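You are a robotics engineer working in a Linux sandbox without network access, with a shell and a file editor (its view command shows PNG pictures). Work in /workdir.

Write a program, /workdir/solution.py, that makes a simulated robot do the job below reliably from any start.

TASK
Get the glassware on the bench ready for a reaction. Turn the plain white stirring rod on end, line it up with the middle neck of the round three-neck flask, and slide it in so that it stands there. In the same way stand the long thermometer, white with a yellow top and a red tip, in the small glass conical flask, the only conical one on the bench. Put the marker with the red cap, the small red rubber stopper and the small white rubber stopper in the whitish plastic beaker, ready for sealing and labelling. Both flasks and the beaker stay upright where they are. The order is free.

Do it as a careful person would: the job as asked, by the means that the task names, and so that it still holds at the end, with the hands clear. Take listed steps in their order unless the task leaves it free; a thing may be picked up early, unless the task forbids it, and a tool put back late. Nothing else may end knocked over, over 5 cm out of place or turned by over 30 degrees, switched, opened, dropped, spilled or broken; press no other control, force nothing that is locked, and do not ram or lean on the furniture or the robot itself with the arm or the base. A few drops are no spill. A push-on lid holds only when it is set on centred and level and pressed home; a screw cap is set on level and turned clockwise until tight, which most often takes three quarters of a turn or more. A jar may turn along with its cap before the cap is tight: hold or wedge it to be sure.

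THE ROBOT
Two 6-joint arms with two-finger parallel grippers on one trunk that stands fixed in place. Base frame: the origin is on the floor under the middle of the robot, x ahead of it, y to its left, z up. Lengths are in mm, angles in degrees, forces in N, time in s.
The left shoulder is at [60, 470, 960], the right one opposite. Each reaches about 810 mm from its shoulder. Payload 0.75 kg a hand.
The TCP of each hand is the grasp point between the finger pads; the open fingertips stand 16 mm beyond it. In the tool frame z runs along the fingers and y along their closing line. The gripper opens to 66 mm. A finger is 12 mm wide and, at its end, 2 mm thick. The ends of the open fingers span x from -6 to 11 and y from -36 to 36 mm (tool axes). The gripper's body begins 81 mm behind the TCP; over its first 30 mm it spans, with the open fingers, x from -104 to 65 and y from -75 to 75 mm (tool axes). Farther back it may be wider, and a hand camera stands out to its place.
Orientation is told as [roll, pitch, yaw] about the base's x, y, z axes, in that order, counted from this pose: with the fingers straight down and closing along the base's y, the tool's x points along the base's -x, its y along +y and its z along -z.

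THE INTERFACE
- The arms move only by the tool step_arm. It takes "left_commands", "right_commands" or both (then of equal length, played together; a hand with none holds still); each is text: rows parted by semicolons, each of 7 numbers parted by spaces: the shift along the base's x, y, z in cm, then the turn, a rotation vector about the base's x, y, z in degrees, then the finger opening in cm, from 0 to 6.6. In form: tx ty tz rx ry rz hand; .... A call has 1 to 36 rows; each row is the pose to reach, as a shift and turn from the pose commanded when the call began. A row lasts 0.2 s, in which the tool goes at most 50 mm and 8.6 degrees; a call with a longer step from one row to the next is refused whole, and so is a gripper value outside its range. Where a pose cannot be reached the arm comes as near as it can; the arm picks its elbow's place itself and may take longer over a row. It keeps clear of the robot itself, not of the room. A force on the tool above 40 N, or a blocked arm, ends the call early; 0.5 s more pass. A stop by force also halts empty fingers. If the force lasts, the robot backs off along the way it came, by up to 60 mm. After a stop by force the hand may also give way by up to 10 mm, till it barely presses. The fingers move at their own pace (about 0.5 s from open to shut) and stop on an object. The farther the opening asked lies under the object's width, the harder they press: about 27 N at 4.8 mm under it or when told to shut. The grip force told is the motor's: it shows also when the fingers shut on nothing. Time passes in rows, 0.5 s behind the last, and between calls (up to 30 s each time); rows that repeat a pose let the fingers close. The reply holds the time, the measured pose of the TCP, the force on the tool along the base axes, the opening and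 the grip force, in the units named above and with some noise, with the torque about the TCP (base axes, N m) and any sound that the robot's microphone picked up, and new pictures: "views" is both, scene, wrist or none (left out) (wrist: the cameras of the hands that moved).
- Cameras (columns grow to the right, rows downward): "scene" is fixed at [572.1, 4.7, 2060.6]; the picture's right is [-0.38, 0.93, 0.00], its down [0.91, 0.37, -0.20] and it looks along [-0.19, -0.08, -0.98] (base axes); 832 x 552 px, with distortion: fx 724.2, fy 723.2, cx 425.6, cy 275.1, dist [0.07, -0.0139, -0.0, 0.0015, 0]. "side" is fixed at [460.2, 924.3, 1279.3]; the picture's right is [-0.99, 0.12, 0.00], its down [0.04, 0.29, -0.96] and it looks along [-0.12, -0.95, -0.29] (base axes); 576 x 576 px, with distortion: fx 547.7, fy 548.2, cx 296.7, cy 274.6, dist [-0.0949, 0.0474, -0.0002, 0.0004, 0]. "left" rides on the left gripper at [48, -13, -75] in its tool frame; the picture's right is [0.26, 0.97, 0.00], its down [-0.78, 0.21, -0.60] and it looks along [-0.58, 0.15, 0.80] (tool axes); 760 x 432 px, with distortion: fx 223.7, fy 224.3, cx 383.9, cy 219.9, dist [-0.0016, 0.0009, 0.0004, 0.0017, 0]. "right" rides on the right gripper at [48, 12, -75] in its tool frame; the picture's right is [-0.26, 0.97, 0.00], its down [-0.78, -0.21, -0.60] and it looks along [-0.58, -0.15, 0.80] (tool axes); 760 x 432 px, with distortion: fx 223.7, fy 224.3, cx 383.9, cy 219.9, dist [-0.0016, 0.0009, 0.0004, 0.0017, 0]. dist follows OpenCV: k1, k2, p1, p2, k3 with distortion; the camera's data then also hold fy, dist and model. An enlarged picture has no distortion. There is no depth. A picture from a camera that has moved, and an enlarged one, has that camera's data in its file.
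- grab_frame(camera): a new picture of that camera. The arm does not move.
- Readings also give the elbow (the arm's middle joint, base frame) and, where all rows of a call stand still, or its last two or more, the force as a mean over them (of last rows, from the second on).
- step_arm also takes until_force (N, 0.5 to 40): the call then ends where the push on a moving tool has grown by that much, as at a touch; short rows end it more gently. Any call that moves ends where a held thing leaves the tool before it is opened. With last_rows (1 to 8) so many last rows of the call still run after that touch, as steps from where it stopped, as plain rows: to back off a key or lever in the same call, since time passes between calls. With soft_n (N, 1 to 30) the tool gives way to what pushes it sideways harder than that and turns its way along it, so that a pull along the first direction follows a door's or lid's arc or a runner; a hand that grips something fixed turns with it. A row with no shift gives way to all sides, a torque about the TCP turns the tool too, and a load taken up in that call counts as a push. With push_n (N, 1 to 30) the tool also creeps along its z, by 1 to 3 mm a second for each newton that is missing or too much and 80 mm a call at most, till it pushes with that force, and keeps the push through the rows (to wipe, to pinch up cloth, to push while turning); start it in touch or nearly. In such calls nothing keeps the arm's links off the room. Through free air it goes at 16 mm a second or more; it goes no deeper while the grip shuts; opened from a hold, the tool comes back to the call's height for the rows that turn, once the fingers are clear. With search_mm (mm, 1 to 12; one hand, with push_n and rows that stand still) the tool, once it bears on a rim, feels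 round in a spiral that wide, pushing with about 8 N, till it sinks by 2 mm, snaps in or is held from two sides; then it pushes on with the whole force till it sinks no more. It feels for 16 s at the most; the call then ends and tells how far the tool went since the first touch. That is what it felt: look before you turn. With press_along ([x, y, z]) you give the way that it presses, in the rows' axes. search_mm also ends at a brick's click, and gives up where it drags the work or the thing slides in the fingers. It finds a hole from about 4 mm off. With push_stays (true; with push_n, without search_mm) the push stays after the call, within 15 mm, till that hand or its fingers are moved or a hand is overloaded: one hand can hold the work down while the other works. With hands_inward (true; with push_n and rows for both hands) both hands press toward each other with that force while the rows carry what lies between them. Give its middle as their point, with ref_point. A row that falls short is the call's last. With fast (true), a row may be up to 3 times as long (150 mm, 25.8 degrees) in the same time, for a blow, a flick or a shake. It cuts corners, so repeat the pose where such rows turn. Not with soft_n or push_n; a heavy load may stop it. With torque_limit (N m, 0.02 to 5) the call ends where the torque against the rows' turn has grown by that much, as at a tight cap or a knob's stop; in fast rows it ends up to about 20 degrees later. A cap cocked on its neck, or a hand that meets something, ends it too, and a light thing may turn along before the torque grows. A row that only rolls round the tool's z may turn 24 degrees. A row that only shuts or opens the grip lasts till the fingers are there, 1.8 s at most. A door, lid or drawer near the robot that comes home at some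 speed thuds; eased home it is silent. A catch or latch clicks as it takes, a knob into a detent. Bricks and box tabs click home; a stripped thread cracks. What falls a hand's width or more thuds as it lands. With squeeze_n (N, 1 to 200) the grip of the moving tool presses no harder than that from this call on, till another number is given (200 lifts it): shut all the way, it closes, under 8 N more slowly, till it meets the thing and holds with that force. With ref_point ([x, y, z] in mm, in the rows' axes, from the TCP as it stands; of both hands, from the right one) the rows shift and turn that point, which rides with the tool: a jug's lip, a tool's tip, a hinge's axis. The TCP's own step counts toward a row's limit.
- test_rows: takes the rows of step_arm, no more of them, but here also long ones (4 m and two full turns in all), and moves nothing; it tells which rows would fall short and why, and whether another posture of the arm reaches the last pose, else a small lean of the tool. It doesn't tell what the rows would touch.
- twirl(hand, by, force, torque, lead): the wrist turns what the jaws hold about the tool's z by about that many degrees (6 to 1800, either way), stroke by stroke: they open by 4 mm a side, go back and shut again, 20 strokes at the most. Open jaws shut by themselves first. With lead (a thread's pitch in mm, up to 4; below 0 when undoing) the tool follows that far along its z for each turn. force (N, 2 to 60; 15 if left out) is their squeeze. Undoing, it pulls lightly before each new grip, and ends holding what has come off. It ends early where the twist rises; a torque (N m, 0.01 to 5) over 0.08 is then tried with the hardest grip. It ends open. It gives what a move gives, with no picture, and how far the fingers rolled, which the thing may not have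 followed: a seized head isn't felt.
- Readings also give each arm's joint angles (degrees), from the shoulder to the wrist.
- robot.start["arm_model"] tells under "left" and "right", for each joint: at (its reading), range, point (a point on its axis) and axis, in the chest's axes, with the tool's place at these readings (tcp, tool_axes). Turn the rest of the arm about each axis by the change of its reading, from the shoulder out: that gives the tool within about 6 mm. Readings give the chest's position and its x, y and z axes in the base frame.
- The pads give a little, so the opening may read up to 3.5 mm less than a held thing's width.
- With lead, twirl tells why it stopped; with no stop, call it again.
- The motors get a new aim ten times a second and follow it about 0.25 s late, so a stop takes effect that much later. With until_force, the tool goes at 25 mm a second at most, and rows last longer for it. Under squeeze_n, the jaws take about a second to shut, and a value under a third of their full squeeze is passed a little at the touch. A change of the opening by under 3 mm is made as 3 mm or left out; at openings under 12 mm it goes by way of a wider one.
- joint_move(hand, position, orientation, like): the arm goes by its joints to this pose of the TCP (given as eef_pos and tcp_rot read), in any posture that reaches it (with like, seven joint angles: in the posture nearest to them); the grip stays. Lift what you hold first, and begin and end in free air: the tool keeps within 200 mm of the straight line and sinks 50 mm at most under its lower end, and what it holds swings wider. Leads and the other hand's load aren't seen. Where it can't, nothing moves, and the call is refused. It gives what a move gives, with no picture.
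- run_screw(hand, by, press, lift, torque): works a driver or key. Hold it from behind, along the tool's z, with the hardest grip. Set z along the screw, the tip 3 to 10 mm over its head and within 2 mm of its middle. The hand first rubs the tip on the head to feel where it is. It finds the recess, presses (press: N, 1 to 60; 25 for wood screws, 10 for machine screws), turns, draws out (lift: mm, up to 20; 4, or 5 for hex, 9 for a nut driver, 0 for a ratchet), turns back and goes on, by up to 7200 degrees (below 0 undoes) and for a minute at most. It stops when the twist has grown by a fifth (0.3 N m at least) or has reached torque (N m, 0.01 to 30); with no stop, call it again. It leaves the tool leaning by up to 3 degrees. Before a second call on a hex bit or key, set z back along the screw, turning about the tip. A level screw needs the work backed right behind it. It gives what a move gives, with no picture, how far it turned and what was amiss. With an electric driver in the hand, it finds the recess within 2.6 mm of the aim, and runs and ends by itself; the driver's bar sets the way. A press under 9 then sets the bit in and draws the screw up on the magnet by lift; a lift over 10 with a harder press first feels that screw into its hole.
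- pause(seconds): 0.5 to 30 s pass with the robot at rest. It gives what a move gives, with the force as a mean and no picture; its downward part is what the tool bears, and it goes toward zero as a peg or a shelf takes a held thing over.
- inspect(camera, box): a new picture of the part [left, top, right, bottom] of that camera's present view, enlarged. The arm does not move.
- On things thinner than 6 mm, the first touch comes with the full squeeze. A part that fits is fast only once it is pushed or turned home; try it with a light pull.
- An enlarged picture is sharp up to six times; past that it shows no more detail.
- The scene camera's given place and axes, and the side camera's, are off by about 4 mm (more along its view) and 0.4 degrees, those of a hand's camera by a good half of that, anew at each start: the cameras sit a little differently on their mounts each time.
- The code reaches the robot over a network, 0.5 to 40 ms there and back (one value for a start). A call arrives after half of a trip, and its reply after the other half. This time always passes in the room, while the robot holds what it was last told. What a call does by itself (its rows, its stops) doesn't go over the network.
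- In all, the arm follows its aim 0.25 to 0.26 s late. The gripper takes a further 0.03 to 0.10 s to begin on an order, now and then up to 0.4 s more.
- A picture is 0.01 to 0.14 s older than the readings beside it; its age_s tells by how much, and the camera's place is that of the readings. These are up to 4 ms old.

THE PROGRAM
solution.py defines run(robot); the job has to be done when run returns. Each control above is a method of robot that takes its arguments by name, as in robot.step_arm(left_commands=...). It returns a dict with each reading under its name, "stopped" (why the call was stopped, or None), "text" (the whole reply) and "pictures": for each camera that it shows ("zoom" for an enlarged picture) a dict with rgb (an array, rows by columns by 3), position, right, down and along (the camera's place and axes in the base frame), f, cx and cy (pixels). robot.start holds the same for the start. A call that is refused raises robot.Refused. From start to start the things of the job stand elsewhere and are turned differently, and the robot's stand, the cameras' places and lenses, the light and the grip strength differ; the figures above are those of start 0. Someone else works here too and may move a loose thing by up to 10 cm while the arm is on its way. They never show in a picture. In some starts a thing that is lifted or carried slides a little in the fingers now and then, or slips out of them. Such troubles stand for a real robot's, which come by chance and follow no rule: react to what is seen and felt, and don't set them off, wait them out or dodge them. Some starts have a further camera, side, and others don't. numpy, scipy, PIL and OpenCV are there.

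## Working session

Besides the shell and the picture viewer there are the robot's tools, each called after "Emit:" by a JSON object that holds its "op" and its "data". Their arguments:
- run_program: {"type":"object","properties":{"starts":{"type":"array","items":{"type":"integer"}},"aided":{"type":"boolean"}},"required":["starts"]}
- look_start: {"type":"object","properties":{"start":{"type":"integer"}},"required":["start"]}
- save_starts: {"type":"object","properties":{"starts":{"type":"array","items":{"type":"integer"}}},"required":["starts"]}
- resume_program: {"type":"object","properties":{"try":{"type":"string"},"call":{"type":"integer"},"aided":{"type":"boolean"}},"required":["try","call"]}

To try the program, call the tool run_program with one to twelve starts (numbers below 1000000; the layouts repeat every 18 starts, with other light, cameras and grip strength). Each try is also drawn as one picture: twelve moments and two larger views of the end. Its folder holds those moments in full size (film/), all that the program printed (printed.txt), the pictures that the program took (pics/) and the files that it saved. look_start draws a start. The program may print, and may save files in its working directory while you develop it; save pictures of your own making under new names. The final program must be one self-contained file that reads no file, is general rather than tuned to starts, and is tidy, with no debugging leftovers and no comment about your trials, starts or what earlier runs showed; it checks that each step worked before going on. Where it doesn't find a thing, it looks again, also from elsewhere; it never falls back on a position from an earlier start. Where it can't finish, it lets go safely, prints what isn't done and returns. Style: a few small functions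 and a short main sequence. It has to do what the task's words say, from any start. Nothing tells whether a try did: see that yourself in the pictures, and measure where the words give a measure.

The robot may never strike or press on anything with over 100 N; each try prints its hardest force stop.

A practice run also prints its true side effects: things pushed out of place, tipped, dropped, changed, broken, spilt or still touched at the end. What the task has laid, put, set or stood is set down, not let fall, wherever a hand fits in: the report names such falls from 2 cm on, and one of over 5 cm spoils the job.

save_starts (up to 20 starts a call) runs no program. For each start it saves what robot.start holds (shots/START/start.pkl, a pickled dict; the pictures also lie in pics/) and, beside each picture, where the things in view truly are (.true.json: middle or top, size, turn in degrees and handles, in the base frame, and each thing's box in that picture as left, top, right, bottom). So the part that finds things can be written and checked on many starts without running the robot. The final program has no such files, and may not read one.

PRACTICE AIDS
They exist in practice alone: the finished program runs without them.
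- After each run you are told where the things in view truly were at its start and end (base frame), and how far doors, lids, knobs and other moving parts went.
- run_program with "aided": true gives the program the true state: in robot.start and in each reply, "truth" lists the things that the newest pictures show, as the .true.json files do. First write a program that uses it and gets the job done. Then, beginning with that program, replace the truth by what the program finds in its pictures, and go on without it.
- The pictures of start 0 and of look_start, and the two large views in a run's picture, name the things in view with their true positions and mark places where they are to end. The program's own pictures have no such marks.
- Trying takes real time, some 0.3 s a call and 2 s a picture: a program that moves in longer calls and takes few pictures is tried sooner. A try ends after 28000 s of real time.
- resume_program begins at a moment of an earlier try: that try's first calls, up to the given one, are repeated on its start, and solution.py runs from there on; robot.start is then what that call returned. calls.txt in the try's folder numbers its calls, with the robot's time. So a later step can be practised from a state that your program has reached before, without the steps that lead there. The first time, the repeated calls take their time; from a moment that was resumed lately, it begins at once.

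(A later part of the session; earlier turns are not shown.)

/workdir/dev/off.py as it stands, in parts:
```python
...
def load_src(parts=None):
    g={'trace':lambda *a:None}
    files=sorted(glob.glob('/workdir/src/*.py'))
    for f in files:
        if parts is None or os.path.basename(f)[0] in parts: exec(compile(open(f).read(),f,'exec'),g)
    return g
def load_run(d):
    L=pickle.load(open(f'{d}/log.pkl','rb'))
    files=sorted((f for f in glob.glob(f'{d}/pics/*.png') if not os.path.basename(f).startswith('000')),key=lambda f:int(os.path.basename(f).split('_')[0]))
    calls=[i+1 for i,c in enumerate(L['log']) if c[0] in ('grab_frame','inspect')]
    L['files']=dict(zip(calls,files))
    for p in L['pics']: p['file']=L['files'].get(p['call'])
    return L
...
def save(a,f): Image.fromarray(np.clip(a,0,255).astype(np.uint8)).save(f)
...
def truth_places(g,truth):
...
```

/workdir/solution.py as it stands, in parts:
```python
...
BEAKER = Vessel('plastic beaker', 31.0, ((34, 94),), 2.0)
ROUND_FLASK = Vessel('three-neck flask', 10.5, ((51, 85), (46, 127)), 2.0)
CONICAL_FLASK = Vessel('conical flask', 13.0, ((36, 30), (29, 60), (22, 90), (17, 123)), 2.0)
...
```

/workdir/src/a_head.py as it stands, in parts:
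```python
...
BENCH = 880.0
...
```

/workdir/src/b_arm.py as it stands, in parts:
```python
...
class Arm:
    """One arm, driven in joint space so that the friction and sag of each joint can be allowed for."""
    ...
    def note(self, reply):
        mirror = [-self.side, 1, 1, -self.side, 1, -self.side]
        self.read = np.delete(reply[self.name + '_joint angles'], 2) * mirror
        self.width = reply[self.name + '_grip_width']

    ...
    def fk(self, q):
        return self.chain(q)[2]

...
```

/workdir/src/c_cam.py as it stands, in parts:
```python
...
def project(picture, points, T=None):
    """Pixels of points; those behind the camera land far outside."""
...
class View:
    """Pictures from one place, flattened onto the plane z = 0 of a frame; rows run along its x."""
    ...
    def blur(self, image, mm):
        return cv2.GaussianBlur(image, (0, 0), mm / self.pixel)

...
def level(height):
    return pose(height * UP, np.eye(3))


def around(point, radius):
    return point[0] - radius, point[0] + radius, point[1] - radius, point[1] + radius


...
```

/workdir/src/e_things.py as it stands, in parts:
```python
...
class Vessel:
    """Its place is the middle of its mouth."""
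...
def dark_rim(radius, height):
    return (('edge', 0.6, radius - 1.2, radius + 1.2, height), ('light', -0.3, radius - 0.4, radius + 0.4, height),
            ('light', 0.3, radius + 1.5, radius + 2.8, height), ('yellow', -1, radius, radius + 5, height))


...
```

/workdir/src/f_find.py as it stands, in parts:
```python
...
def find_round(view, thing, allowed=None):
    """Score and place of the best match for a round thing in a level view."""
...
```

```bash
cd /workdir && cat t14.py t16.py t17.py t7.py; ls runs; ls runs/005*/ | head -30; nproc; free -m
```

```text
from dev.off import *
import time,resource,copy
cv2.setNumThreads(1)
g=load_src('abcdefg');globals().update(g)
PX=float(sys.argv[1]) if len(sys.argv)>1 else 0.6
def erase(V,k,p):
    W=copy.copy(V); m=np.ones(V.seen.shape,np.uint8)
    if isinstance(k,Stick): a,b=V.index(p)[:,::-1].astype(int); cv2.line(m,a,b,0,int(22/V.pixel))
    else:
        for z in (880,(880+p[2])/2,p[2]):
            c=V.index(rescale(np.r_[p[:2],z],V.eye,885))[::-1].astype(int); cv2.circle(m,c,int((getattr(k,'radius',0) or k.shape[0][0]+3)*1.2/V.pixel),0,-1)
    W.cues={n:c*m for n,c in V.cues.items()}; return W
print([k.name[:12] for k in VESSELS+JOB+GLASS_BEAKERS])
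for name,tiles,truth in datasets():
    pl=truth_places(g,truth);t=time.time()
    V=View(tiles,level(885),WORK_AREA,PX); V.cues; out=[];tt=time.time()-t
    for k in VESSELS+JOB+GLASS_BEAKERS:
        f=find_stick if isinstance(k,Stick) else find_round
        t=time.time(); s,p=f(V,k); tt+=time.time()-t
        if isinstance(k,Stick): e=min(np.linalg.norm(p-pl[k],axis=1).max(),np.linalg.norm(p[::-1]-pl[k],axis=1).max() if k.reversible else 999)
        else:
            ref=pl[k] if k in pl else pl[ROUND_FLASK]+([90,-270,-32] if k is GLASS_BEAKERS[0] else [100,-370,-51]); e=np.linalg.norm(p-ref)
        s2,p2=f(erase(V,k,p),k)
        out.append(f'{s*100:3.0f}>{s2*100:3.0f}'+('!' if e>18 else ' '))
        if e>18 and k in pl: print('   ',k.name,p)
    print(name.ljust(9),' '.join(out),f'{tt:.1f}s',resource.getrusage(0).ru_maxrss//1024)
from dev.off import *
cv2.setNumThreads(1)
g=load_src('abcdefg');globals().update(g)
ims=[]
for run in ('runs/005_start2','runs/005_start0'):
    L=load_run(run); pl=truth_places(g,L['start']['truth'])
    scene=[p for p in L['pics'] if p['cam']=='scene'][-1]['pose']
    V=View([dict(t,pose=scene) for t in tiles_of(L)],level(885),WORK_AREA,0.7)
    found={k:(find_stick if isinstance(k,Stick) else find_round)(V,k)[1] for k in VESSELS+JOB}
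    for k in found:
        if isinstance(k,Stick) and np.linalg.norm(found[k][0]-pl[k][0])>50: found[k]=found[k][::-1]
    print(run,[(found[k]-pl[k]).reshape(-1,3)[:,:2].ravel() for k in found])
    hov=[p for p in L['pics'] if p['by'][0]=='pick' and p['arms'][p['cam']]['opening']>60]
    for p,k in zip(hov,JOB):
        rgb(p); c=found[k].reshape(-1,3).mean(0)
        if isinstance(k,Stick):
            W=View([p],level(880+k.radius),around(c,k.length/2+40)); s,q=fit_stick(W,k,found[k],15,10,np.arange(-4,4.1,.5))
        else:
            W=View([p],level(895),around(c,40)); s,q=find_round(W,k)
        print(' hover',k.name,round(s,2),(q-found[k]).ravel())
    for p in [p for p in L['pics'] if p['by'][0]=='run' and p['cam']!='scene'][:4]:
        W=View([rgb(p)],level(974),around(found[BEAKER],70)); s,q=find_round(W,BEAKER); print(' beaker',round(s,2),q-found[BEAKER])
        if run[-1]=='2': ims.append(W.rgb)
    for p in [p for p in L['pics'] if p['by'][0]=='close_up' and p['cam']=='scene']:
        k=BEAKER if p['call']<180 else ROUND_FLASK if p['call']<230 else CONICAL_FLASK
        W=View([rgb(p)],level(found[k][2]),around(found[k],90)); s,q=find_round(W,k); print(f' {k.name[:4]} {s:.2f}',(q-found[k])[:2],end='')
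    print()
save(np.hstack(ims),'v/a.png')
from dev.off import *
cv2.setNumThreads(1)
g=load_src('abcdefg');globals().update(g)
L=load_run('runs/005_start0'); last={}
for i,c in enumerate(L['log']):
    for t in c[2].get('truth',[]):
        if t['name']=='red marker' and last.get(t['name'])!=t['centre'] and i<145: print(i+1,t['centre'],t['yaw']); last[t['name']]=t['centre']
ims=[]
p=[p for p in L['pics'] if p['by'][0]=='pick' and p['arms'][p['cam']]['opening']>60][2]
hov=cv2.resize(rgb(p)['rgb'],None,fx=.6,fy=.6)
for run in ('runs/005_start2','runs/005_start0'):
    L=load_run(run)
    for p in [p for p in L['pics'] if p['by'][0]=='close_up' and p['cam']!='scene']:
        k=MARKER if p['call']<180 else ROD if p['call']<230 else THERMOMETER
        w=p['arms']['left' if p['cam']=='right' else 'right']
        if w['opening']>0 or len(ims)>12: continue
        T=w['pose']; F=T@pose([0,0,0],rot('x',90))
        tilt={MARKER:30,ROD:10,THERMOMETER:0}[k]; hold={MARKER:105,ROD:172,THERMOMETER:190}[k]
        g0=T[:3,3]+T[:3,2]*{MARKER:10,ROD:12,THERMOMETER:11}[k]
        ends=np.array([g0-hold*UP,g0+(k.length-hold)*UP])
        V=View([rgb(p)],F,(-140,240,-40,110))
        s,q=fit_stick(V,k if k is not MARKER else k,ends if k is not MARKER else ends[::-1],20,12,np.arange(-8,8.1,.5))
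        if k is MARKER: q=q[::-1]
        print(p['call'],k.name,round(s,2),(q-ends).ravel())
        im=V.rgb.clip(0,255).astype(np.uint8).copy()
        for e in V.index(q): cv2.circle(im,e[::-1].round().astype(int),3,(0,255,0),1)
        ims.append(im[:,40:170] if k is not MARKER else im[:,70:200])
save(np.hstack(ims),'v/a.png'); save(hov,'v/b.png')
import pickle,types,json,glob,time,sys
exec(''.join(open(f'src/{n}.py').read() for n in ('a_head','b_arm','c_cam','d_cell','e_things','g_plan'))+open('dev/aided_main.py').read())
np.set_printoptions(suppress=True,linewidth=200,precision=0)
out=[]
def trace(*a): out.append(' '.join(str(round(float(x),1) if isinstance(x,float) else x) for x in a))
for s in range(18):
    rb=types.SimpleNamespace(start=pickle.load(open(f'shots/{s}/start.pkl','rb')))
    c=Cell(rb);c.clutter=[]
    c.found=from_truth([t for f in glob.glob(f'shots/{s}/pics/*.true.json') for t in json.load(open(f))['things']])
    t=time.time();line=[]
    for st in (RED_STOPPER,WHITE_STOPPER,MARKER,ROD,THERMOMETER):
        out.clear()
        try:
            if isinstance(st,Stopper):
                arm,T=plan_stopper_grip(c,st);D=plan_dropping(c,arm,st,np.array([0,0,10.]))[1]
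                line.append(f'{arm.name[0]} {out[0][5:]} d{974-apply(D,[0,0,10])[2]:.0f} t{np.degrees(np.arccos(-D[2,2])):.0f}')
            else:
                arm,T,ends=plan_stick_grip(c,st);e=held_ends(st,T,ends);cs,yaw=plan_standing(c,arm,st,e)
                H=upright(e,yaw,c.found[st.vessel]+25*UP);plan_watching(c,c.other(arm),arm,H,st)
                line.append(f'{arm.name[0]} {out[0][5:]} {out[1].split("(")[1].split(")")[0]} y{yaw-heading(c.found[st.vessel]-arm.shoulder):.0f} w{out[2][5:]}')
                c.clutter.append((*c.found[st.vessel][:2],st.length/4,BENCH+st.length))
        except Trouble as e: line.append(str(e))
        c.found.pop(st)
    print(s,' | '.join(line),round(time.time()-t))
002_start14
002_start5
003_start0
003_start9
004_start24
004_start9
005_start0
005_start2
006_start109
006_start111
006_start112
006_start113
006_start114
006_start115
006_start116
006_start118
006_start119
006_start120
runs/005_start0/:
calls.txt
film
film.png
log.pkl
pics
printed.txt
solution.py
trace.txt

runs/005_start2/:
calls.txt
film
film.png
log.pkl
pics
printed.txt
solution.py
trace.txt
2
               total        used        free      shared  buff/cache   available
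Mem:            3984         337        3559          13         306        3647
Swap:              0           0           0
```

View /workdir/start0/pics/000_scene.png

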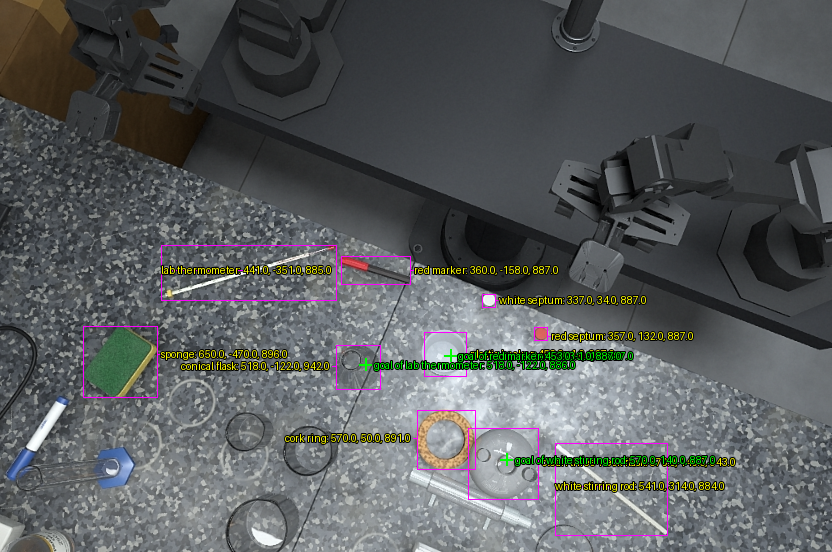

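View /workdir/runs/005_start2/film.png

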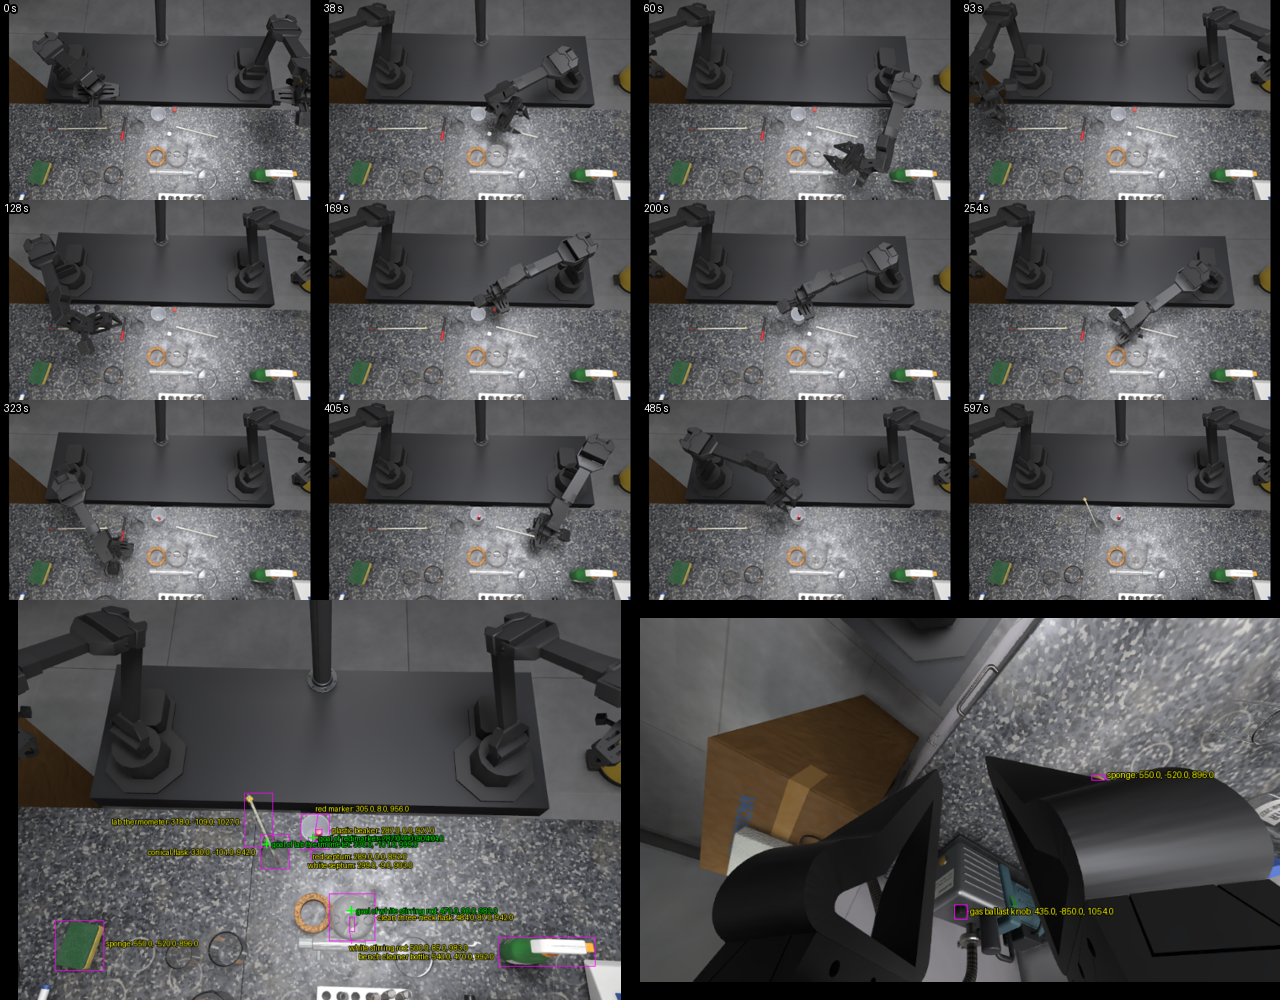

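```bash
cd /workdir && cut -c1-230 runs/005_start2/trace.txt | sed -n 15,140p; tail -3 runs/005_start2/calls.txt | cut -c1-200
```

```text
[35] travel right 0 2 [20 30 60 55 90 55]
[38] travel right 1 0 [ 10 -30 125  50  60  70]
[40] travel right 0 1 [ 60  20  60 -30  90 140]
[42] travel right 0 0 [-34.7  -33.14  98.3    0.   114.84   0.3 ]
[44] calibrated 14 [80, 80, 80, 80, 80, 80, 80, 80, 80, 80, 80, 80, 80, 80] 0.42 [-2.57 -4.99  8.31 -0.24 -0.2   0.15 -0.39  0.13  0.01  0.72  1.42  1.35 -0.08  0.1   5.05 -0.25 -0.25 -0.12 -0.33  0.1  -0.01  0.56  2.69 -3.41  1.1
[44] cost 12.2
[44] travel left 0 1 [-65.29  16.22  90.56   0.    73.22   0.  ]
[46] hover [-0.7  -0.17  4.92] [-0.85 -0.41  0.15] bias [0. 0. 0. 0. 0. 0.]
[52] settled [ 0.1  -0.1   0.45] [-0.13 -0.08  0.15] bias [ 0.16  0.83 -0.37  0.    0.3   0.44]
[55] low [-0.51  1.21 -1.44] [ 0.06  0.01 -0.06] bias [ 0.16  0.83 -0.37  0.    0.3   0.44]
[57] settled [ 0.08 -0.85 -0.25] [-0.25 -0.03  0.08] bias [ 0.16  0.82 -0.46  0.04  0.4   0.44]
[59] down [-0.63  1.47 -1.69] [0.24 0.09 0.04] bias [ 0.16  0.82 -0.46  0.04  0.4   0.44]
[61] shut [-0.92  1.34 -1.69] [ 0.2   0.17 -0.01] bias [ 0.16  0.82 -0.46  0.04  0.4   0.44]
[61] width 18.9
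[64] width 18.9 {'name': 'red septum', 'centre': [244.0, 82.0, 934.0], 'size': [21.0, 21.0, 15.0], 'yaw': 115.0, 'tilt': 10, 'foot_top_z': [924.0, 943.0]}
[64] travel left 1 1 [-64.21  23.02  64.5    0.01  82.48  -0.03]
[73] in beaker [-1.3   0.29 -0.88] [ 0.2   0.18 -0.15] bias [ 0.16  0.72 -0.54  0.03  0.6   0.34]
[74] [286.38   2.22 964.  ] {'name': 'red septum', 'centre': [289.0, 4.0, 958.0], 'size': [21.0, 21.0, 15.0], 'yaw': 116.0, 'tilt': 14, 'foot_top_z': [948.0, 969.0]}
[76] {'name': 'red septum', 'centre': [289.0, 2.0, 892.0], 'size': [21.0, 21.0, 15.0], 'yaw': 115.0, 'tilt': 1, 'foot_top_z': [884.0, 900.0]}
[79] travel left 1 0 [ 34.7  -33.14  98.3    0.   114.84  -0.3 ]
[81] cost 14.27
[81] travel left 0 3 [-53.82  33.06  63.47   0.    83.47  80.  ]
[83] hover [-1.18  0.19  0.41] [ 0.02  0.74 -0.25] bias [ 0.16  0.72 -0.54  0.03  0.6   0.34]
[86] settled [ 0.26  0.57 -0.27] [0.02 0.24 0.11] bias [-0.04  0.69 -0.36  0.5  -0.02 -0.08]
[89] low [-0.37  0.52 -1.23] [0.08 0.16 0.  ] bias [-0.04  0.69 -0.36  0.5  -0.02 -0.08]
[92] settled [ 0.17 -0.22 -0.21] [-0.08  0.04  0.  ] bias [-0.04  0.69 -0.42  0.5  -0.02 -0.08]
[94] down [-0.47  1.23 -0.32] [ 0.22  0.14 -0.02] bias [-0.04  0.69 -0.42  0.5  -0.02 -0.08]
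[96] shut [-0.26  0.94 -0.32] [ 0.13  0.08 -0.02] bias [-0.04  0.69 -0.42  0.5  -0.02 -0.08]
[96] width 18.9
[99] width 18.9 {'name': 'white septum', 'centre': [364.0, 52.0, 928.0], 'size': [21.0, 21.0, 15.0], 'yaw': 57.0, 'tilt': 2, 'foot_top_z': [920.0, 936.0]}
[99] travel left 1 1 [-64.28  23.27  64.38   0.02  82.34  -0.11]
[108] in beaker [ 0.1   1.03 -1.05] [ 0.22 -0.1   0.01] bias [ 0.18  0.73 -0.65  0.05  0.6   0.22]
[109] [286.49   1.98 961.  ] {'name': 'white septum', 'centre': [294.0, -4.0, 956.0], 'size': [21.0, 21.0, 15.0], 'yaw': 127.0, 'tilt': 10, 'foot_top_z': [946.0, 966.0]}
[111] {'name': 'white septum', 'centre': [299.0, -5.0, 903.0], 'size': [21.0, 21.0, 15.0], 'yaw': -86.0, 'tilt': 117, 'foot_top_z': [887.0, 918.0]}
[114] travel left 1 0 [ 34.7  -33.14  98.3    0.   114.84  -0.3 ]
[116] cost 5.83
[116] grip marker right (105, 30) [34.06 38.86 67.76 18.11 97.44 36.57]
[116] travel right 0 1 [ 34.06  36.5   63.16  18.53 104.05  38.79]
[118] hover [-1.28 -3.14  7.31] [ 0.69 -0.92 -0.39] bias [0. 0. 0. 0. 0. 0.]
[124] settled [-0.28 -1.58 -0.99] [-0.25 -0.03 -0.23] bias [ 0.13  1.8  -1.65  0.    0.84  0.05]
[127] low [2.05 1.22 9.44] [ 0.72 -1.67  0.09] bias [ 0.13  1.8  -1.65  0.    0.84  0.05]
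[133] settled [-0.93 -1.23 -0.02] [-0.13  0.37  0.  ] bias [ 0.17  2.11 -1.68  0.05  0.88  0.22]
[135] down [-1.34 -0.56 -0.96] [-0.12  0.12 -0.18] bias [ 0.17  2.11 -1.68  0.05  0.88  0.22]
[137] shut [-1.34 -0.56 -0.96] [-0.12  0.12 -0.18] bias [ 0.17  2.11 -1.68  0.05  0.88  0.22]
[137] width 12.3
[140] width 12.3 {'name': 'red marker', 'centre': [342.0, -167.0, 927.0], 'size': [14.0, 118.0, 14.0], 'yaw': -94.0, 'tilt': 1, 'foot_top_z': [920.0, 935.0]}
[140] travel right 4 1 [ 78.43   4.15  94.67 -56.3   46.2   71.89]
[142] above [-0.82  5.6  -4.24] [-0.32  0.38 -0.13] bias [ 0.17  2.11 -1.68  0.05  0.88  0.22]
[146] settled [ 0.72  0.73 -0.17] [ 0.01 -0.16  0.02] bias [-0.02  1.05 -0.92  0.08  0.8   0.02]
[146] cost 6.01
[146] travel left 0 0 [-72.55 -12.15  90.35   5.69  85.54  -3.15]
[151] tip [ 1.03  0.76 24.85] mid [ 286.87    3.75 1057.85] 12.3 {'name': 'red marker', 'centre': [297.0, 4.0, 1053.0], 'size': [14.0, 118.0, 14.0], 'yaw': -52.0, 'tilt': 93, 'foot_top_z': [993.0, 1112.0]}
[152] in [ 0.72 -0.3   1.16] [ 0.11 -0.18 -0.07] bias [-0.02  1.05 -0.92  0.08  0.8   0.02]
[155] tip [  1.07  -0.1  -13.8 ] mid [ 286.89    2.79 1019.2 ] 12.3 {'name': 'red marker', 'centre': [297.0, 3.0, 1013.0], 'size': [14.0, 118.0, 14.0], 'yaw': -52.0, 'tilt': 93, 'foot_top_z': [954.0, 1073.0]}
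[156] in [ 0.73 -1.25  0.64] [ 0.15 -0.31 -0.07] bias [-0.02  1.05 -0.92  0.08  0.8   0.02]
[159] tip [  1.33  -0.96 -59.3 ] mid [287.01   1.88 973.7 ] 12.3 {'name': 'red marker', 'centre': [296.0, 3.0, 968.0], 'size': [14.0, 118.0, 14.0], 'yaw': -52.0, 'tilt': 93, 'foot_top_z': [909.0, 1027.0]}
[160] in [ 1.62 -0.18  4.06] [ 0.28 -0.77 -0.03] bias [-0.02  1.05 -0.92  0.08  0.8   0.02]
[163] tip [  3.1    0.35 -69.79] mid [288.31   3.06 963.2 ] 12.3 {'name': 'red marker', 'centre': [298.0, 4.0, 957.0], 'size': [14.0, 118.0, 14.0], 'yaw': -52.0, 'tilt': 94, 'foot_top_z': [898.0, 1016.0]}
[167] tip [  3.54   0.18 -69.55] mid [288.67   2.87 963.44] 32.3 {'name': 'red marker', 'centre': [305.0, 8.0, 956.0], 'size': [14.0, 118.0, 14.0], 'yaw': -52.0, 'tilt': 86, 'foot_top_z': [897.0, 1016.0]}
[171] tip [-50.   -34.4  -37.78] mid [235.66 -31.42 995.22] 32.3 {'name': 'red marker', 'centre': [305.0, 8.0, 956.0], 'size': [14.0, 118.0, 14.0], 'yaw': -52.0, 'tilt': 86, 'foot_top_z': [897.0, 1016.0]}
[171] travel right 0 0 [-34.7  -33.14  98.3    0.   114.84   0.3 ]
[173] travel left 0 0 [ 34.7  -33.14  98.3    0.   114.84  -0.3 ]
[174] cost 2.25
[174] grip stirring rod left (172, 10) [ -29.67    8.02  113.01  -11.49   56.6  -100.53]
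[174] travel left 0 0 [ -29.67    4.16  108.55  -10.6    64.78 -102.36]
[175] hover [-1.56  0.4  -0.21] [1.1  0.65 0.06] bias [ 0.18  0.73 -0.65  0.05  0.6   0.22]
[180] settled [-0.3   0.04  0.38] [ 0.04  0.06 -0.05] bias [ 0.46  0.67 -0.17 -0.73 -0.38  0.96]
[183] low [-0.32  0.34 -1.15] [ 0.42  0.19 -0.22] bias [ 0.46  0.67 -0.17 -0.73 -0.38  0.96]
[185] settled [ 0.48 -0.3   0.31] [ 0.01 -0.03  0.06] bias [ 0.47  0.52 -0.15 -0.91 -0.47  1.12]
[187] down [ 0.11 -0.25 -0.93] [ 0.22  0.05 -0.01] bias [ 0.47  0.52 -0.15 -0.91 -0.47  1.12]
[189] shut [-0.2   0.13 -0.54] [ 0.37  0.21 -0.01] bias [ 0.47  0.52 -0.15 -0.91 -0.47  1.12]
[189] width 6.2
[192] width 6.2 {'name': 'white stirring rod', 'centre': [354.0, 187.0, 931.0], 'size': [8.0, 205.0, 8.0], 'yaw': 167.0, 'tilt': 2, 'foot_top_z': [926.0, 935.0]}
[192] travel left 1 1 [-27.3    6.26  85.97 -78.65  45.84  83.64]
[194] above [ 4.69  2.19 -0.42] [-0.59 -0.72  0.59] bias [ 0.47  0.52 -0.15 -0.91 -0.47  1.12]
[199] settled [ 0.95  0.56 -0.35] [-0.07 -0.09  0.09] bias [ 0.11  0.33 -0.34  0.74  0.02 -0.64]
[199] cost 11.25
[199] travel right 0 0 [ 68.66  11.19  71.13 -19.46  70.39  22.17]
[205] tip [ 1.23  0.34 24.67] mid [ 471.08   90.47 1134.17] 6.2 {'name': 'white stirring rod', 'centre': [476.0, 90.0, 1135.0], 'size': [8.0, 205.0, 8.0], 'yaw': 15.0, 'tilt': 90, 'foot_top_z': [1032.0, 1237.0]}
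[206] in [-0.08  0.69 -1.33] [ 0.07 -0.09  0.2 ] bias [ 0.11  0.33 -0.34  0.74  0.02 -0.64]
[209] tip [  0.24   0.92 -16.34] mid [ 470.08   90.79 1093.16] 6.2 {'name': 'white stirring rod', 'centre': [476.0, 90.0, 1092.0], 'size': [8.0, 205.0, 8.0], 'yaw': 16.0, 'tilt': 91, 'foot_top_z': [990.0, 1195.0]}
[210] in [-0.42  0.59 -5.47] [ 0.3   0.42 -0.18] bias [ 0.11  0.33 -0.34  0.74  0.02 -0.64]
[213] tip [ -1.73   1.5  -65.56] mid [ 469.02   90.96 1043.94] 6.2 {'name': 'white stirring rod', 'centre': [475.0, 89.0, 1044.0], 'size': [8.0, 205.0, 8.0], 'yaw': 16.0, 'tilt': 91, 'foot_top_z': [942.0, 1147.0]}
[214] in [-0.3   0.78 -0.09] [-0.15 -0.1  -0.05] bias [ 0.11  0.33 -0.34  0.74  0.02 -0.64]
[217] tip [  -0.02    0.32 -122.05] mid [469.81  90.59 987.45] 6.2 {'name': 'white stirring rod', 'centre': [476.0, 89.0, 987.0], 'size': [8.0, 205.0, 8.0], 'yaw': 16.0, 'tilt': 91, 'foot_top_z': [884.0, 1089.0]}
[221] tip [  -0.33    0.46 -122.28] mid [469.59  90.64 987.22] 26.2 {'name': 'white stirring rod', 'centre': [500.0, 85.0, 983.0], 'size': [8.0, 205.0, 8.0], 'yaw': 17.0, 'tilt': 85, 'foot_top_z': [881.0, 1084.0]}
[225] tip [ -21.36   67.05 -113.14] mid [449.29 156.76 996.36] 26.2 {'name': 'white stirring rod', 'centre': [500.0, 85.0, 983.0], 'size': [8.0, 205.0, 8.0], 'yaw': 17.0, 'tilt': 85, 'foot_top_z': [881.0, 1084.0]}
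[225] travel left 4 0 [ 34.7  -33.14  98.3    0.   114.84  -0.3 ]
[227] travel right 0 0 [-34.7  -33.14  98.3    0.   114.84   0.3 ]
[229] cost 1.92
[229] grip thermometer right (190, 0) [ 24.19  -0.19 123.31   0.    56.89 -67.81]
[229] travel right 0 0 [ 24.19  -4.48 118.57   0.    65.91 -67.81]
[230] hover [-1.29 -1.42  3.58] [0.07 2.08 0.12] bias [-0.02  1.05 -0.92  0.08  0.8   0.02]
[236] settled [-0.57  0.88  0.48] [0.27 0.21 0.24] bias [ 0.73  0.92  0.04 -1.04 -1.17  1.17]
[239] low [-0.57 -1.43 -0.13] [-0.35  0.48  0.15] bias [ 0.73  0.92  0.04 -1.04 -1.17  1.17]
[240] settled [-0.78  0.31 -0.05] [-0.07  0.28  0.35] bias [ 0.69  0.88  0.08 -1.07 -1.31  1.33]
[242] down [-0.47 -1.06 -0.52] [-0.23  0.42  0.1 ] bias [ 0.69  0.88  0.08 -1.07 -1.31  1.33]
[244] shut [ 0.11 -0.8  -0.08] [-0.19  0.33  0.2 ] bias [ 0.69  0.88  0.08 -1.07 -1.31  1.33]
[244] width 9.5
[247] width 9.5 {'name': 'lab thermometer', 'centre': [354.0, -382.0, 932.0], 'size': [300.0, 11.0, 11.0], 'yaw': 92.0, 'tilt': 0, 'foot_top_z': [926.0, 938.0]}
[247] travel right 0 1 [  69.47  -16.5   115.47 -101.97   36.58  104.91]
[249] above [-6.86 10.19 -2.78] [-0.26  0.26  2.97] bias [ 0.69  0.88  0.08 -1.07 -1.31  1.33]
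[255] settled [-0.51  0.71  0.39] [ 0.14 -0.08  0.25] bias [ 0.22  0.88 -0.11  0.14  0.63  0.25]
[255] cost 8.01
[255] travel left 0 0 [-72.53   1.55  76.55   7.99  77.97  -3.01]
[261] tip [-0.26  1.21 25.42] mid [ 329.52 -100.15 1178.42] 9.7 {'name': 'lab thermometer', 'centre': [337.0, -102.0, 1179.0], 'size': [300.0, 11.0, 11.0], 'yaw': -138.0, 'tilt': 92, 'foot_top_z': [1029.0, 1329.0]}
[262] in [-0.67  0.87 -5.55] [-0.65  0.41  0.15] bias [ 0.22  0.88 -0.11  0.14  0.63  0.25]
[265] tip [ -2.03  -1.25 -20.68] mid [ 329.03 -100.55 1132.31] 9.7 {'name': 'lab thermometer', 'centre': [337.0, -102.0, 1133.0], 'size': [300.0, 11.0, 11.0], 'yaw': -148.0, 'tilt': 91, 'foot_top_z': [983.0, 1283.0]}
[266] in [-1.67  0.83 -2.07] [-0.22 -0.02  0.64] bias [ 0.22  0.88 -0.11  0.14  0.63  0.25]
[269] tip [ -1.67   0.22 -62.09] mid [ 328.27 -100.21 1090.91] 9.7 {'name': 'lab thermometer', 'centre': [336.0, -101.0, 1091.0], 'size': [300.0, 11.0, 11.0], 'yaw': -142.0, 'tilt': 92, 'foot_top_z': [941.0, 1241.0]}
[270] in [-1.73 -0.48 -1.24] [-0.15 -0.57  0.5 ] bias [ 0.22  0.88 -0.11  0.14  0.63  0.25]
[273] tip [   0.09   -0.88 -119.15] mid [ 328.6  -101.49 1033.84] 9.7 {'name': 'lab thermometer', 'centre': [336.0, -102.0, 1034.0], 'size': [300.0, 11.0, 11.0], 'yaw': -145.0, 'tilt': 92, 'foot_top_z': [884.0, 1184.0]}
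[277] tip [  -0.     -0.41 -119.04] mid [ 327.96 -100.87 1033.95] 24.6 {'name': 'lab thermometer', 'centre': [318.0, -108.0, 1028.0], 'size': [300.0, 11.0, 11.0], 'yaw': -157.0, 'tilt': 105, 'foot_top_z': [881.0, 1174.0]}
[281] tip [ -58.    -39.66 -114.5 ] mid [ 270.6  -141.5  1038.49] 24.6 {'name': 'lab thermometer', 'centre': [318.0, -109.0, 1027.0], 'size': [300.0, 11.0, 11.0], 'yaw': -153.0, 'tilt': 106, 'foot_top_z': [882.0, 1173.0]}
[281] travel right 4 0 [-34.7  -33.14  98.3    0.   114.84   0.3 ]
[283] travel left 0 0 [ 34.7  -33.14  98.3    0.   114.84  -0.3 ]
[286]    truth white stirring rod [500.0, 85.0, 983.0] 17.0 85 [881.0, 1084.0]
[286] real 2709.48 cpu 58.07
284 595.6 s step_arm
285 596.8 s step_arm
286 596.8 s grab_frame
```

```bash
cd /workdir && cut -c1-230 runs/005_start0/trace.txt | grep -E "tip|truth|width|real" | tail -32; cat runs/005_start0/printed.txt | head; python3 - <<'E'
from dev.off import *
L=load_run('runs/005_start0')
for t in L['start']['truth']: print(t)
print({k:v for k,v in L['log'][120][2].items() if k not in('truth',)})
E
```

```text
[63] width 18.2
[66] width 18.2 {'name': 'red septum', 'centre': [356.0, 125.0, 934.0], 'size': [21.0, 21.0, 15.0], 'yaw': 43.0, 'tilt': 1, 'foot_top_z': [926.0, 942.0]}
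[98] width 19.1
[101] width 19.1 {'name': 'white septum', 'centre': [334.0, 29.0, 928.0], 'size': [21.0, 21.0, 15.0], 'yaw': 73.0, 'tilt': 2, 'foot_top_z': [920.0, 936.0]}
[136] width 11.2
[139] width 11.2 {'name': 'red marker', 'centre': [355.0, -158.0, 932.0], 'size': [14.0, 118.0, 14.0], 'yaw': -174.0, 'tilt': 6, 'foot_top_z': [923.0, 940.0]}
[149] tip [-0.98  0.55 24.87] mid [ 451.88   -0.36 1057.87] 11.2 {'name': 'red marker', 'centre': [448.0, -1.0, 1058.0], 'size': [14.0, 118.0, 14.0], 'yaw': 104.0, 'tilt': 89, 'foot_top_z': [998.0, 1117.0]}
[153] tip [  1.45  -2.21 -15.8 ] mid [ 454.11   -2.76 1017.2 ] 11.2 {'name': 'red marker', 'centre': [450.0, -3.0, 1017.0], 'size': [14.0, 118.0, 14.0], 'yaw': 104.0, 'tilt': 89, 'foot_top_z': [957.0, 1076.0]}
[157] tip [  1.58  -1.6  -60.9 ] mid [454.36  -2.41 972.1 ] 11.2 {'name': 'red marker', 'centre': [450.0, -2.0, 972.0], 'size': [14.0, 118.0, 14.0], 'yaw': 104.0, 'tilt': 89, 'foot_top_z': [913.0, 1031.0]}
[161] tip [  2.53  -1.48 -72.38] mid [454.94  -2.23 960.62] 11.2 {'name': 'red marker', 'centre': [450.0, -2.0, 960.0], 'size': [14.0, 118.0, 14.0], 'yaw': 104.0, 'tilt': 90, 'foot_top_z': [901.0, 1019.0]}
[165] tip [  3.6   -2.31 -72.16] mid [455.89  -2.93 960.84] 32.2 {'name': 'red marker', 'centre': [447.0, 2.0, 960.0], 'size': [14.0, 118.0, 14.0], 'yaw': 104.0, 'tilt': 92, 'foot_top_z': [900.0, 1020.0]}
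[169] tip [-60.46 -24.65 -50.52] mid [392.41 -25.36 982.48] 32.2 {'name': 'red marker', 'centre': [435.0, -6.0, 956.0], 'size': [14.0, 118.0, 14.0], 'yaw': 120.0, 'tilt': 109, 'foot_top_z': [898.0, 1014.0]}
[189] width 6.4
[190] real 1847.03 cpu 35.25
Traceback (most recent call last):
  File "solution.py", line 746, in run
    try: _run(_Rec(robot))
         ~~~~^^^^^^^^^^^^^
  File "solution.py", line 699, in run
    G=pick(cell,arm,st,T);ends=held_ends(st,G,ends);arm.load=st.spheres(ends)
{'name': 'red septum', 'centre': [357.0, 132.0, 887.0], 'size': [21.0, 21.0, 15.0], 'yaw': 32.0, 'tilt': 0, 'foot_top_z': [880.0, 895.0]}
{'name': 'plastic beaker', 'centre': [453.0, -1.0, 927.0], 'size': [68.0, 65.0, 94.0], 'yaw': 54.0, 'tilt': 0, 'foot_top_z': [880.0, 974.0]}
{'name': 'white septum', 'centre': [337.0, 34.0, 887.0], 'size': [21.0, 21.0, 15.0], 'yaw': 69.0, 'tilt': 0, 'foot_top_z': [880.0, 895.0]}
{'name': 'red marker', 'centre': [360.0, -158.0, 887.0], 'size': [14.0, 118.0, 14.0], 'yaw': -175.0, 'tilt': 1, 'foot_top_z': [879.0, 894.0]}
{'name': 'white stirring rod', 'centre': [541.0, 314.0, 884.0], 'size': [8.0, 205.0, 8.0], 'yaw': 164.0, 'tilt': 0, 'foot_top_z': [880.0, 888.0]}
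{'name': 'clean three-neck flask', 'centre': [570.0, 140.0, 943.0], 'size': [102.0, 102.0, 127.0], 'yaw': -90.0, 'tilt': 0, 'foot_top_z': [880.0, 1007.0]}
{'name': 'lab thermometer', 'centre': [441.0, -351.0, 885.0], 'size': [300.0, 11.0, 11.0], 'yaw': -51.0, 'tilt': 0, 'foot_top_z': [880.0, 891.0]}
{'name': 'conical flask', 'centre': [518.0, -122.0, 942.0], 'size': [71.0, 71.0, 123.0], 'yaw': -86.0, 'tilt': 0, 'foot_top_z': [880.0, 1003.0]}
{'name': 'gas ballast knob', 'centre': [535.0, -800.0, 1054.0], 'handles': [[535.0, -800.0, 1055.0]], 'moves': 'turns', 'axis': [0.0, 0.0, 1.0], 'pivot': [535.0, -800.0, 1045.0], 'now': 0.0, 'shut_open': [0.0, 180.0]}
{'name': 'sponge', 'centre': [650.0, -470.0, 896.0], 'corners': [[699.0, -448.0, 883.0], [611.0, -433.0, 883.0], [601.0, -492.0, 897.0], [689.0, -507.0, 909.0]], 'top_z': 912.0}
{'name': 'cork ring', 'centre': [570.0, 50.0, 891.0], 'size': [90.0, 90.0, 22.0], 'yaw': -90.0, 'tilt': 0, 'foot_top_z': [880.0, 902.0]}
{'stopped': None, 'text': "time: 297.2\nleft_eef_pos: [184.9, 560.3, 1178.7]\nleft_tcp_rot: [-1.0, 0.8, 39.4]\nleft_wrist_force: [-0.7, -0.7, -0.3]\nleft_torque: [-0.06, 0.13, 0.02]\nleft_grip_width: 66.0\nleft_gripper_force: 0.0\nleft_joint angles: [-37.2, -32.7, 0.0, 96.2, 1.1, 117.3, 2.7]\nleft_elbow: [-29.1, 401.9, 1244.9]\nright_eef_pos: [352.7, -110.4, 947.4]\nright_tcp_rot: [-0.6, 20.7, 94.5]\nright_wrist_force: [-0.7, -1.3, -1.6]\nright_torque: [-0.05, -0.03, 0.0]\nright_grip_width: 66.0\nright_gripper_force: 0.1\nright_joint angles: [56.5, 34.4, 0.0, 63.3, -13.2, 98.3, -38.3]\nright_elbow: [181.1, -288.0, 1174.1]\nright joints allow a turn about the tool's z of: [210.0, -130.0]\nchest position: [0.1, 0.0, 960.0]\nchest axes: [[1.0, 0.0, 0.0], [0.0, 1.0, 0.0], [0.0, 0.0, 1.0]]", 'time': 297.2, 'left_eef_pos':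 [184.9, 560.3, 1178.7], 'left_tcp_rot': [-1.0, 0.8, 39.4], 'left_wrist_force': [-0.7, -0.7, -0.3], 'left_torque': [-0.06, 0.13, 0.02], 'left_grip_width': 66.0, 'left_gripper_force': 0.0, 'left_joint angles': [-37.2, -32.7, 0.0, 96.2, 1.1, 117.3, 2.7], 'left_elbow': [-29.1, 401.9, 1244.9], 'right_eef_pos': [352.7, -110.4, 947.4], 'right_tcp_rot': [-0.6, 20.7, 94.5], 'right_wrist_force': [-0.7, -1.3, -1.6], 'right_torque': [-0.05, -0.03, 0.0], 'right_grip_width': 66.0, 'right_gripper_force': 0.1, 'right_joint angles': [56.5, 34.4, 0.0, 63.3, -13.2, 98.3, -38.3], 'right_elbow': [181.1, -288.0, 1174.1], "right joints allow a turn about the tool's z of": [210.0, -130.0], 'chest position': [0.1, 0.0, 960.0], 'chest axes': [[1.0, 0.0, 0.0], [0.0, 1.0, 0.0], [0.0, 0.0, 1.0]]}
```

```bash
cd /workdir && python3 - <<'E'
from dev.off import *
L=load_run('runs/005_start2')
ps=[rgb(p) for p in L['pics'] if p['by'][0]=='calibrate']
ims=[cv2.resize(p['rgb'],None,fx=.5,fy=.5,interpolation=cv2.INTER_AREA) for p in ps]
ims+= [ims[0]*0]*2
save(np.vstack([np.hstack(ims[i:i+4]) for i in range(0,16,4)]),'v/a.png')
for p in ps: print(p['cam'],p['pose'][:3,3],p['pose'][:3,2],p['arms'][p['cam']]['pose'][:3,3])
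E
```

```text
left [ 365.48  428.66 1196.44] [ 0.05 -0.66 -0.75] [ 374.4   371.66 1127.97]
left [ 516.71  376.35 1130.15] [-0.28 -0.68 -0.68] [ 492.42  319.12 1065.72]
left [ 343.26  171.47 1160.33] [ 0.14  0.1  -0.98] [ 357.11  185.29 1072.96]
left [ 310.96  234.98 1157.96] [ 0.28 -0.66 -0.7 ] [ 339.7   179.81 1093.58]
left [ 467.83  182.24 1160.1 ] [ 0.09 -0.38 -0.92] [ 472.96  144.46 1079.09]
left [ 288.74  311.35 1188.8 ] [ 0.35 -0.18 -0.92] [ 320.58  290.42 1107.78]
left [ 355.83   43.06 1166.14] [ 0.31  0.69 -0.65] [ 386.22  101.47 1105.47]
right [ 365.07 -430.1  1199.84] [ 0.05  0.65 -0.76] [ 373.85 -374.08 1130.24]
right [ 517.62 -379.31 1133.67] [-0.28  0.68 -0.68] [ 492.3  -322.59 1068.85]
right [ 344.5  -172.58 1162.57] [ 0.13 -0.11 -0.99] [ 357.08 -187.54 1074.95]
right [ 311.23 -236.64 1160.97] [ 0.28  0.65 -0.71] [ 339.32 -182.2  1095.34]
right [ 467.46 -186.91 1162.47] [ 0.09  0.38 -0.92] [ 473.44 -148.28 1081.65]
right [ 287.96 -313.52 1190.78] [ 0.35  0.18 -0.92] [ 320.79 -292.12 1110.01]
right [ 353.91  -45.45 1169.7 ] [ 0.32 -0.69 -0.65] [ 385.81 -103.58 1109.17]
```

View /workdir/v/a.png

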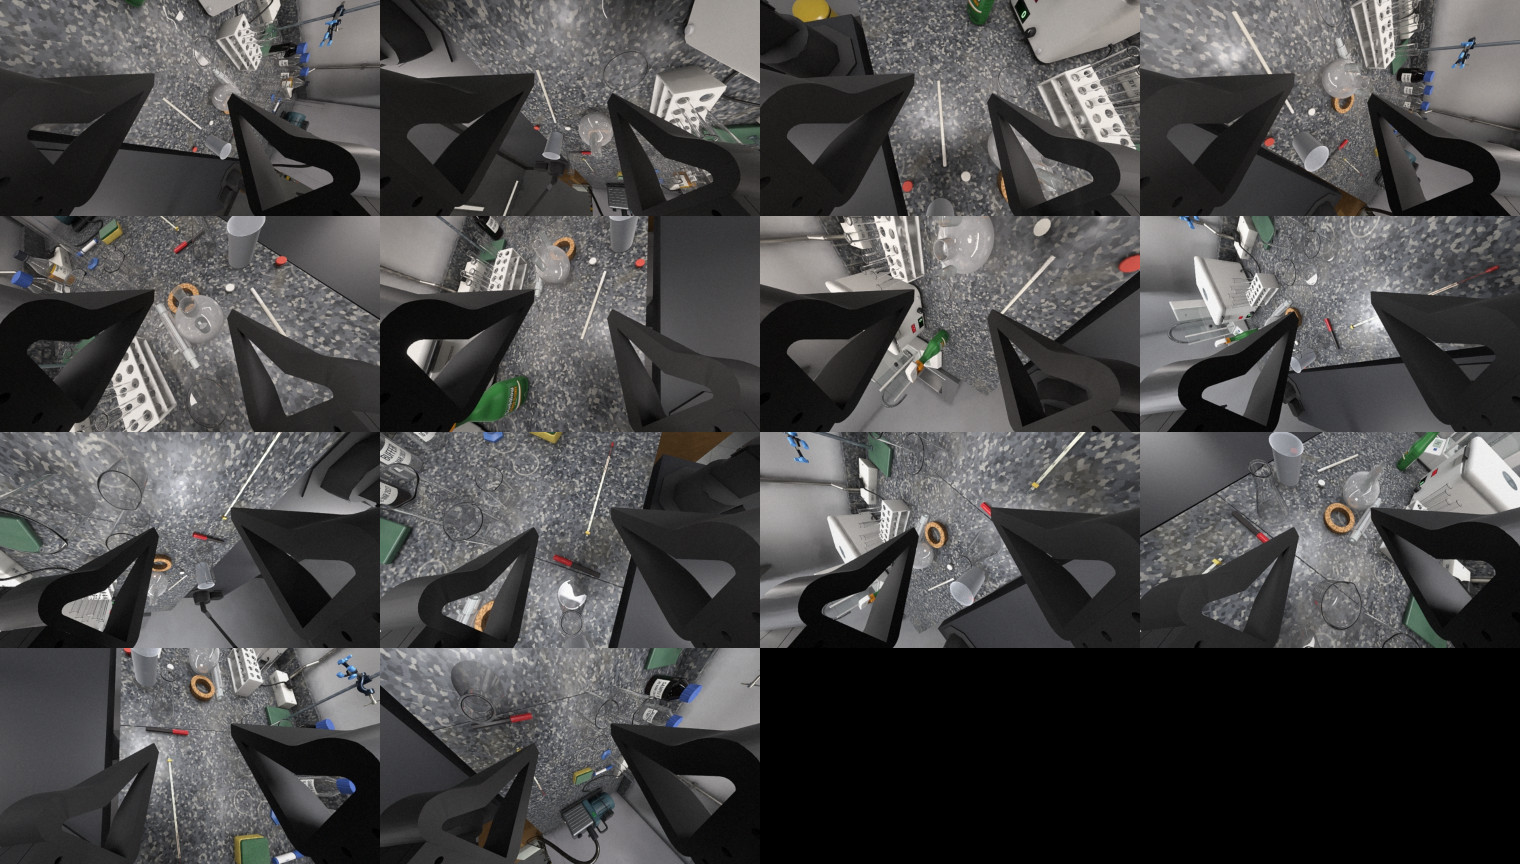

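```bash
cd /workdir && cat > t18.py <<'E'
from dev.off import *
cv2.setNumThreads(1)
g=load_src('abcdefg');globals().update(g)
def coloured_posts(pictures):
    spots = np.moveaxis(np.mgrid[200:720:12, -660:660:12, BENCH + 12:BENCH + 230:12], 0, -1)
    votes = []
    for picture in pictures:
        rgb = cv2.blur(picture['rgb'], (3, 3)).astype(np.float32)
        rgb /= np.median(rgb.reshape(-1,3), axis=0)/np.median(rgb)
        colour = (rgb[..., 1] - rgb[..., 2]) / (rgb[..., 1] + 20) > 0.22
        vote = np.where(cv2.dilate(np.uint8(colour), np.ones((5, 5))), 1, np.where(rgb.max(axis=2) < 60, 0, -1))
        uv = project(picture, spots.reshape(len(spots), -1, 3)).astype(np.float32)
        votes.append(cv2.remap(np.float32(vote), uv, None, cv2.INTER_NEAREST).reshape(spots.shape[:3]))
    votes=np.array(votes)
    return spots,(votes>0).sum(0),(votes<0).sum(0)
ims=[]
for run in ('runs/005_start2','runs/005_start0'):
    L=load_run(run); fin=L['pics'][-1]['arms']
    class R: pass
    r=R(); r.start=dict(L['start'],pictures=pickle.load(open('shots/0/start.pkl','rb'))['pictures'])
    ps=[]
    for p in L['pics']:
        if p['by'][0]=='calibrate':
            arm=Arm(r,p['cam']); arm.note(L['log'][len(L['log'])-1][2]); off=None
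            last=L['pics'][-1]; arm.note(L['log'][last['call']-1][2]) if p['cam']+'_joint angles' in L['log'][last['call']-1][2] else None
            off=last['arms'][p['cam']]['q']-arm.read
            ps.append(dict(rgb(p),pose=arm.fk(p['arms'][p['cam']]['q']+off)@last['arms'][p['cam']]['mount']))
    print(off)
    spots,yes,no=coloured_posts(ps)
    for rule in ((yes>=2)&(yes>1.5*no),(yes>=3)&(yes>1.0*no)):
        top=(rule*(spots[...,2]-BENCH)).max(2); ims.append(np.pad(np.where(top>0,60+top,0),1,constant_values=100))
        n,lab,st,c=cv2.connectedComponentsWithStats(np.uint8(top>0))
        print([(int(200+12*c[i][1]),int(-660+12*c[i][0]),int(st[i][4]),int(top[lab==i].max())) for i in range(1,n)])
save(cv2.resize(np.vstack([np.hstack(ims[:2]),np.hstack(ims[2:])]).astype(np.float32),None,fx=5,fy=5,interpolation=cv2.INTER_NEAREST),'v/a.png')
# watcher mouths
L=load_run('runs/005_start2');pl=truth_places(g,L['start']['truth']); ims=[]
for p in [p for p in L['pics'] if p['by'][0]=='close_up' and p['cam']!='scene']:
    if p['call'] not in (149,203,259): continue
    k=BEAKER if p['call']<180 else ROUND_FLASK if p['call']<230 else CONICAL_FLASK
    c=pl[k]-[6,0,0]
    W=View([rgb(p)],level(c[2]),around(c,70)); s,q=find_round(W,k); print(p['call'],k.name,round(s,2),q-c); ims.append(W.rgb)
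    for mk in (dark_rim(13.5,k.height),(('edge',1,11.2,13.8,k.height),),(('edge',1,9.5,11,k.height),),(('edge',1,12.8,14.2,k.height),),(('edge',1,15,16.5,k.height),)):
        s,q=find_round(View([rgb(p)],level(c[2]),around(c,30)),Vessel('',k.shape,mk)); print('    ',round(s,2),q-c)
save(cv2.resize(np.hstack(ims),None,fx=1.7,fy=1.7),'v/b.png')
E
python3 t18.py
```

```text
Traceback (most recent call last):
  File "/workdir/t18.py", line 24, in <module>
    arm=Arm(r,p['cam']); arm.note(L['log'][len(L['log'])-1][2]); off=None
                         ~~~~~~~~^^^^^^^^^^^^^^^^^^^^^^^^^^^^^^
  File "/workdir/src/b_arm.py", line 41, in note
    self.read = np.delete(reply[self.name + '_joint angles'], 2) * mirror
                          ~~~~~^^^^^^^^^^^^^^^^^^^^^^^^^^^^^
KeyError: 'left_joint angles'
```

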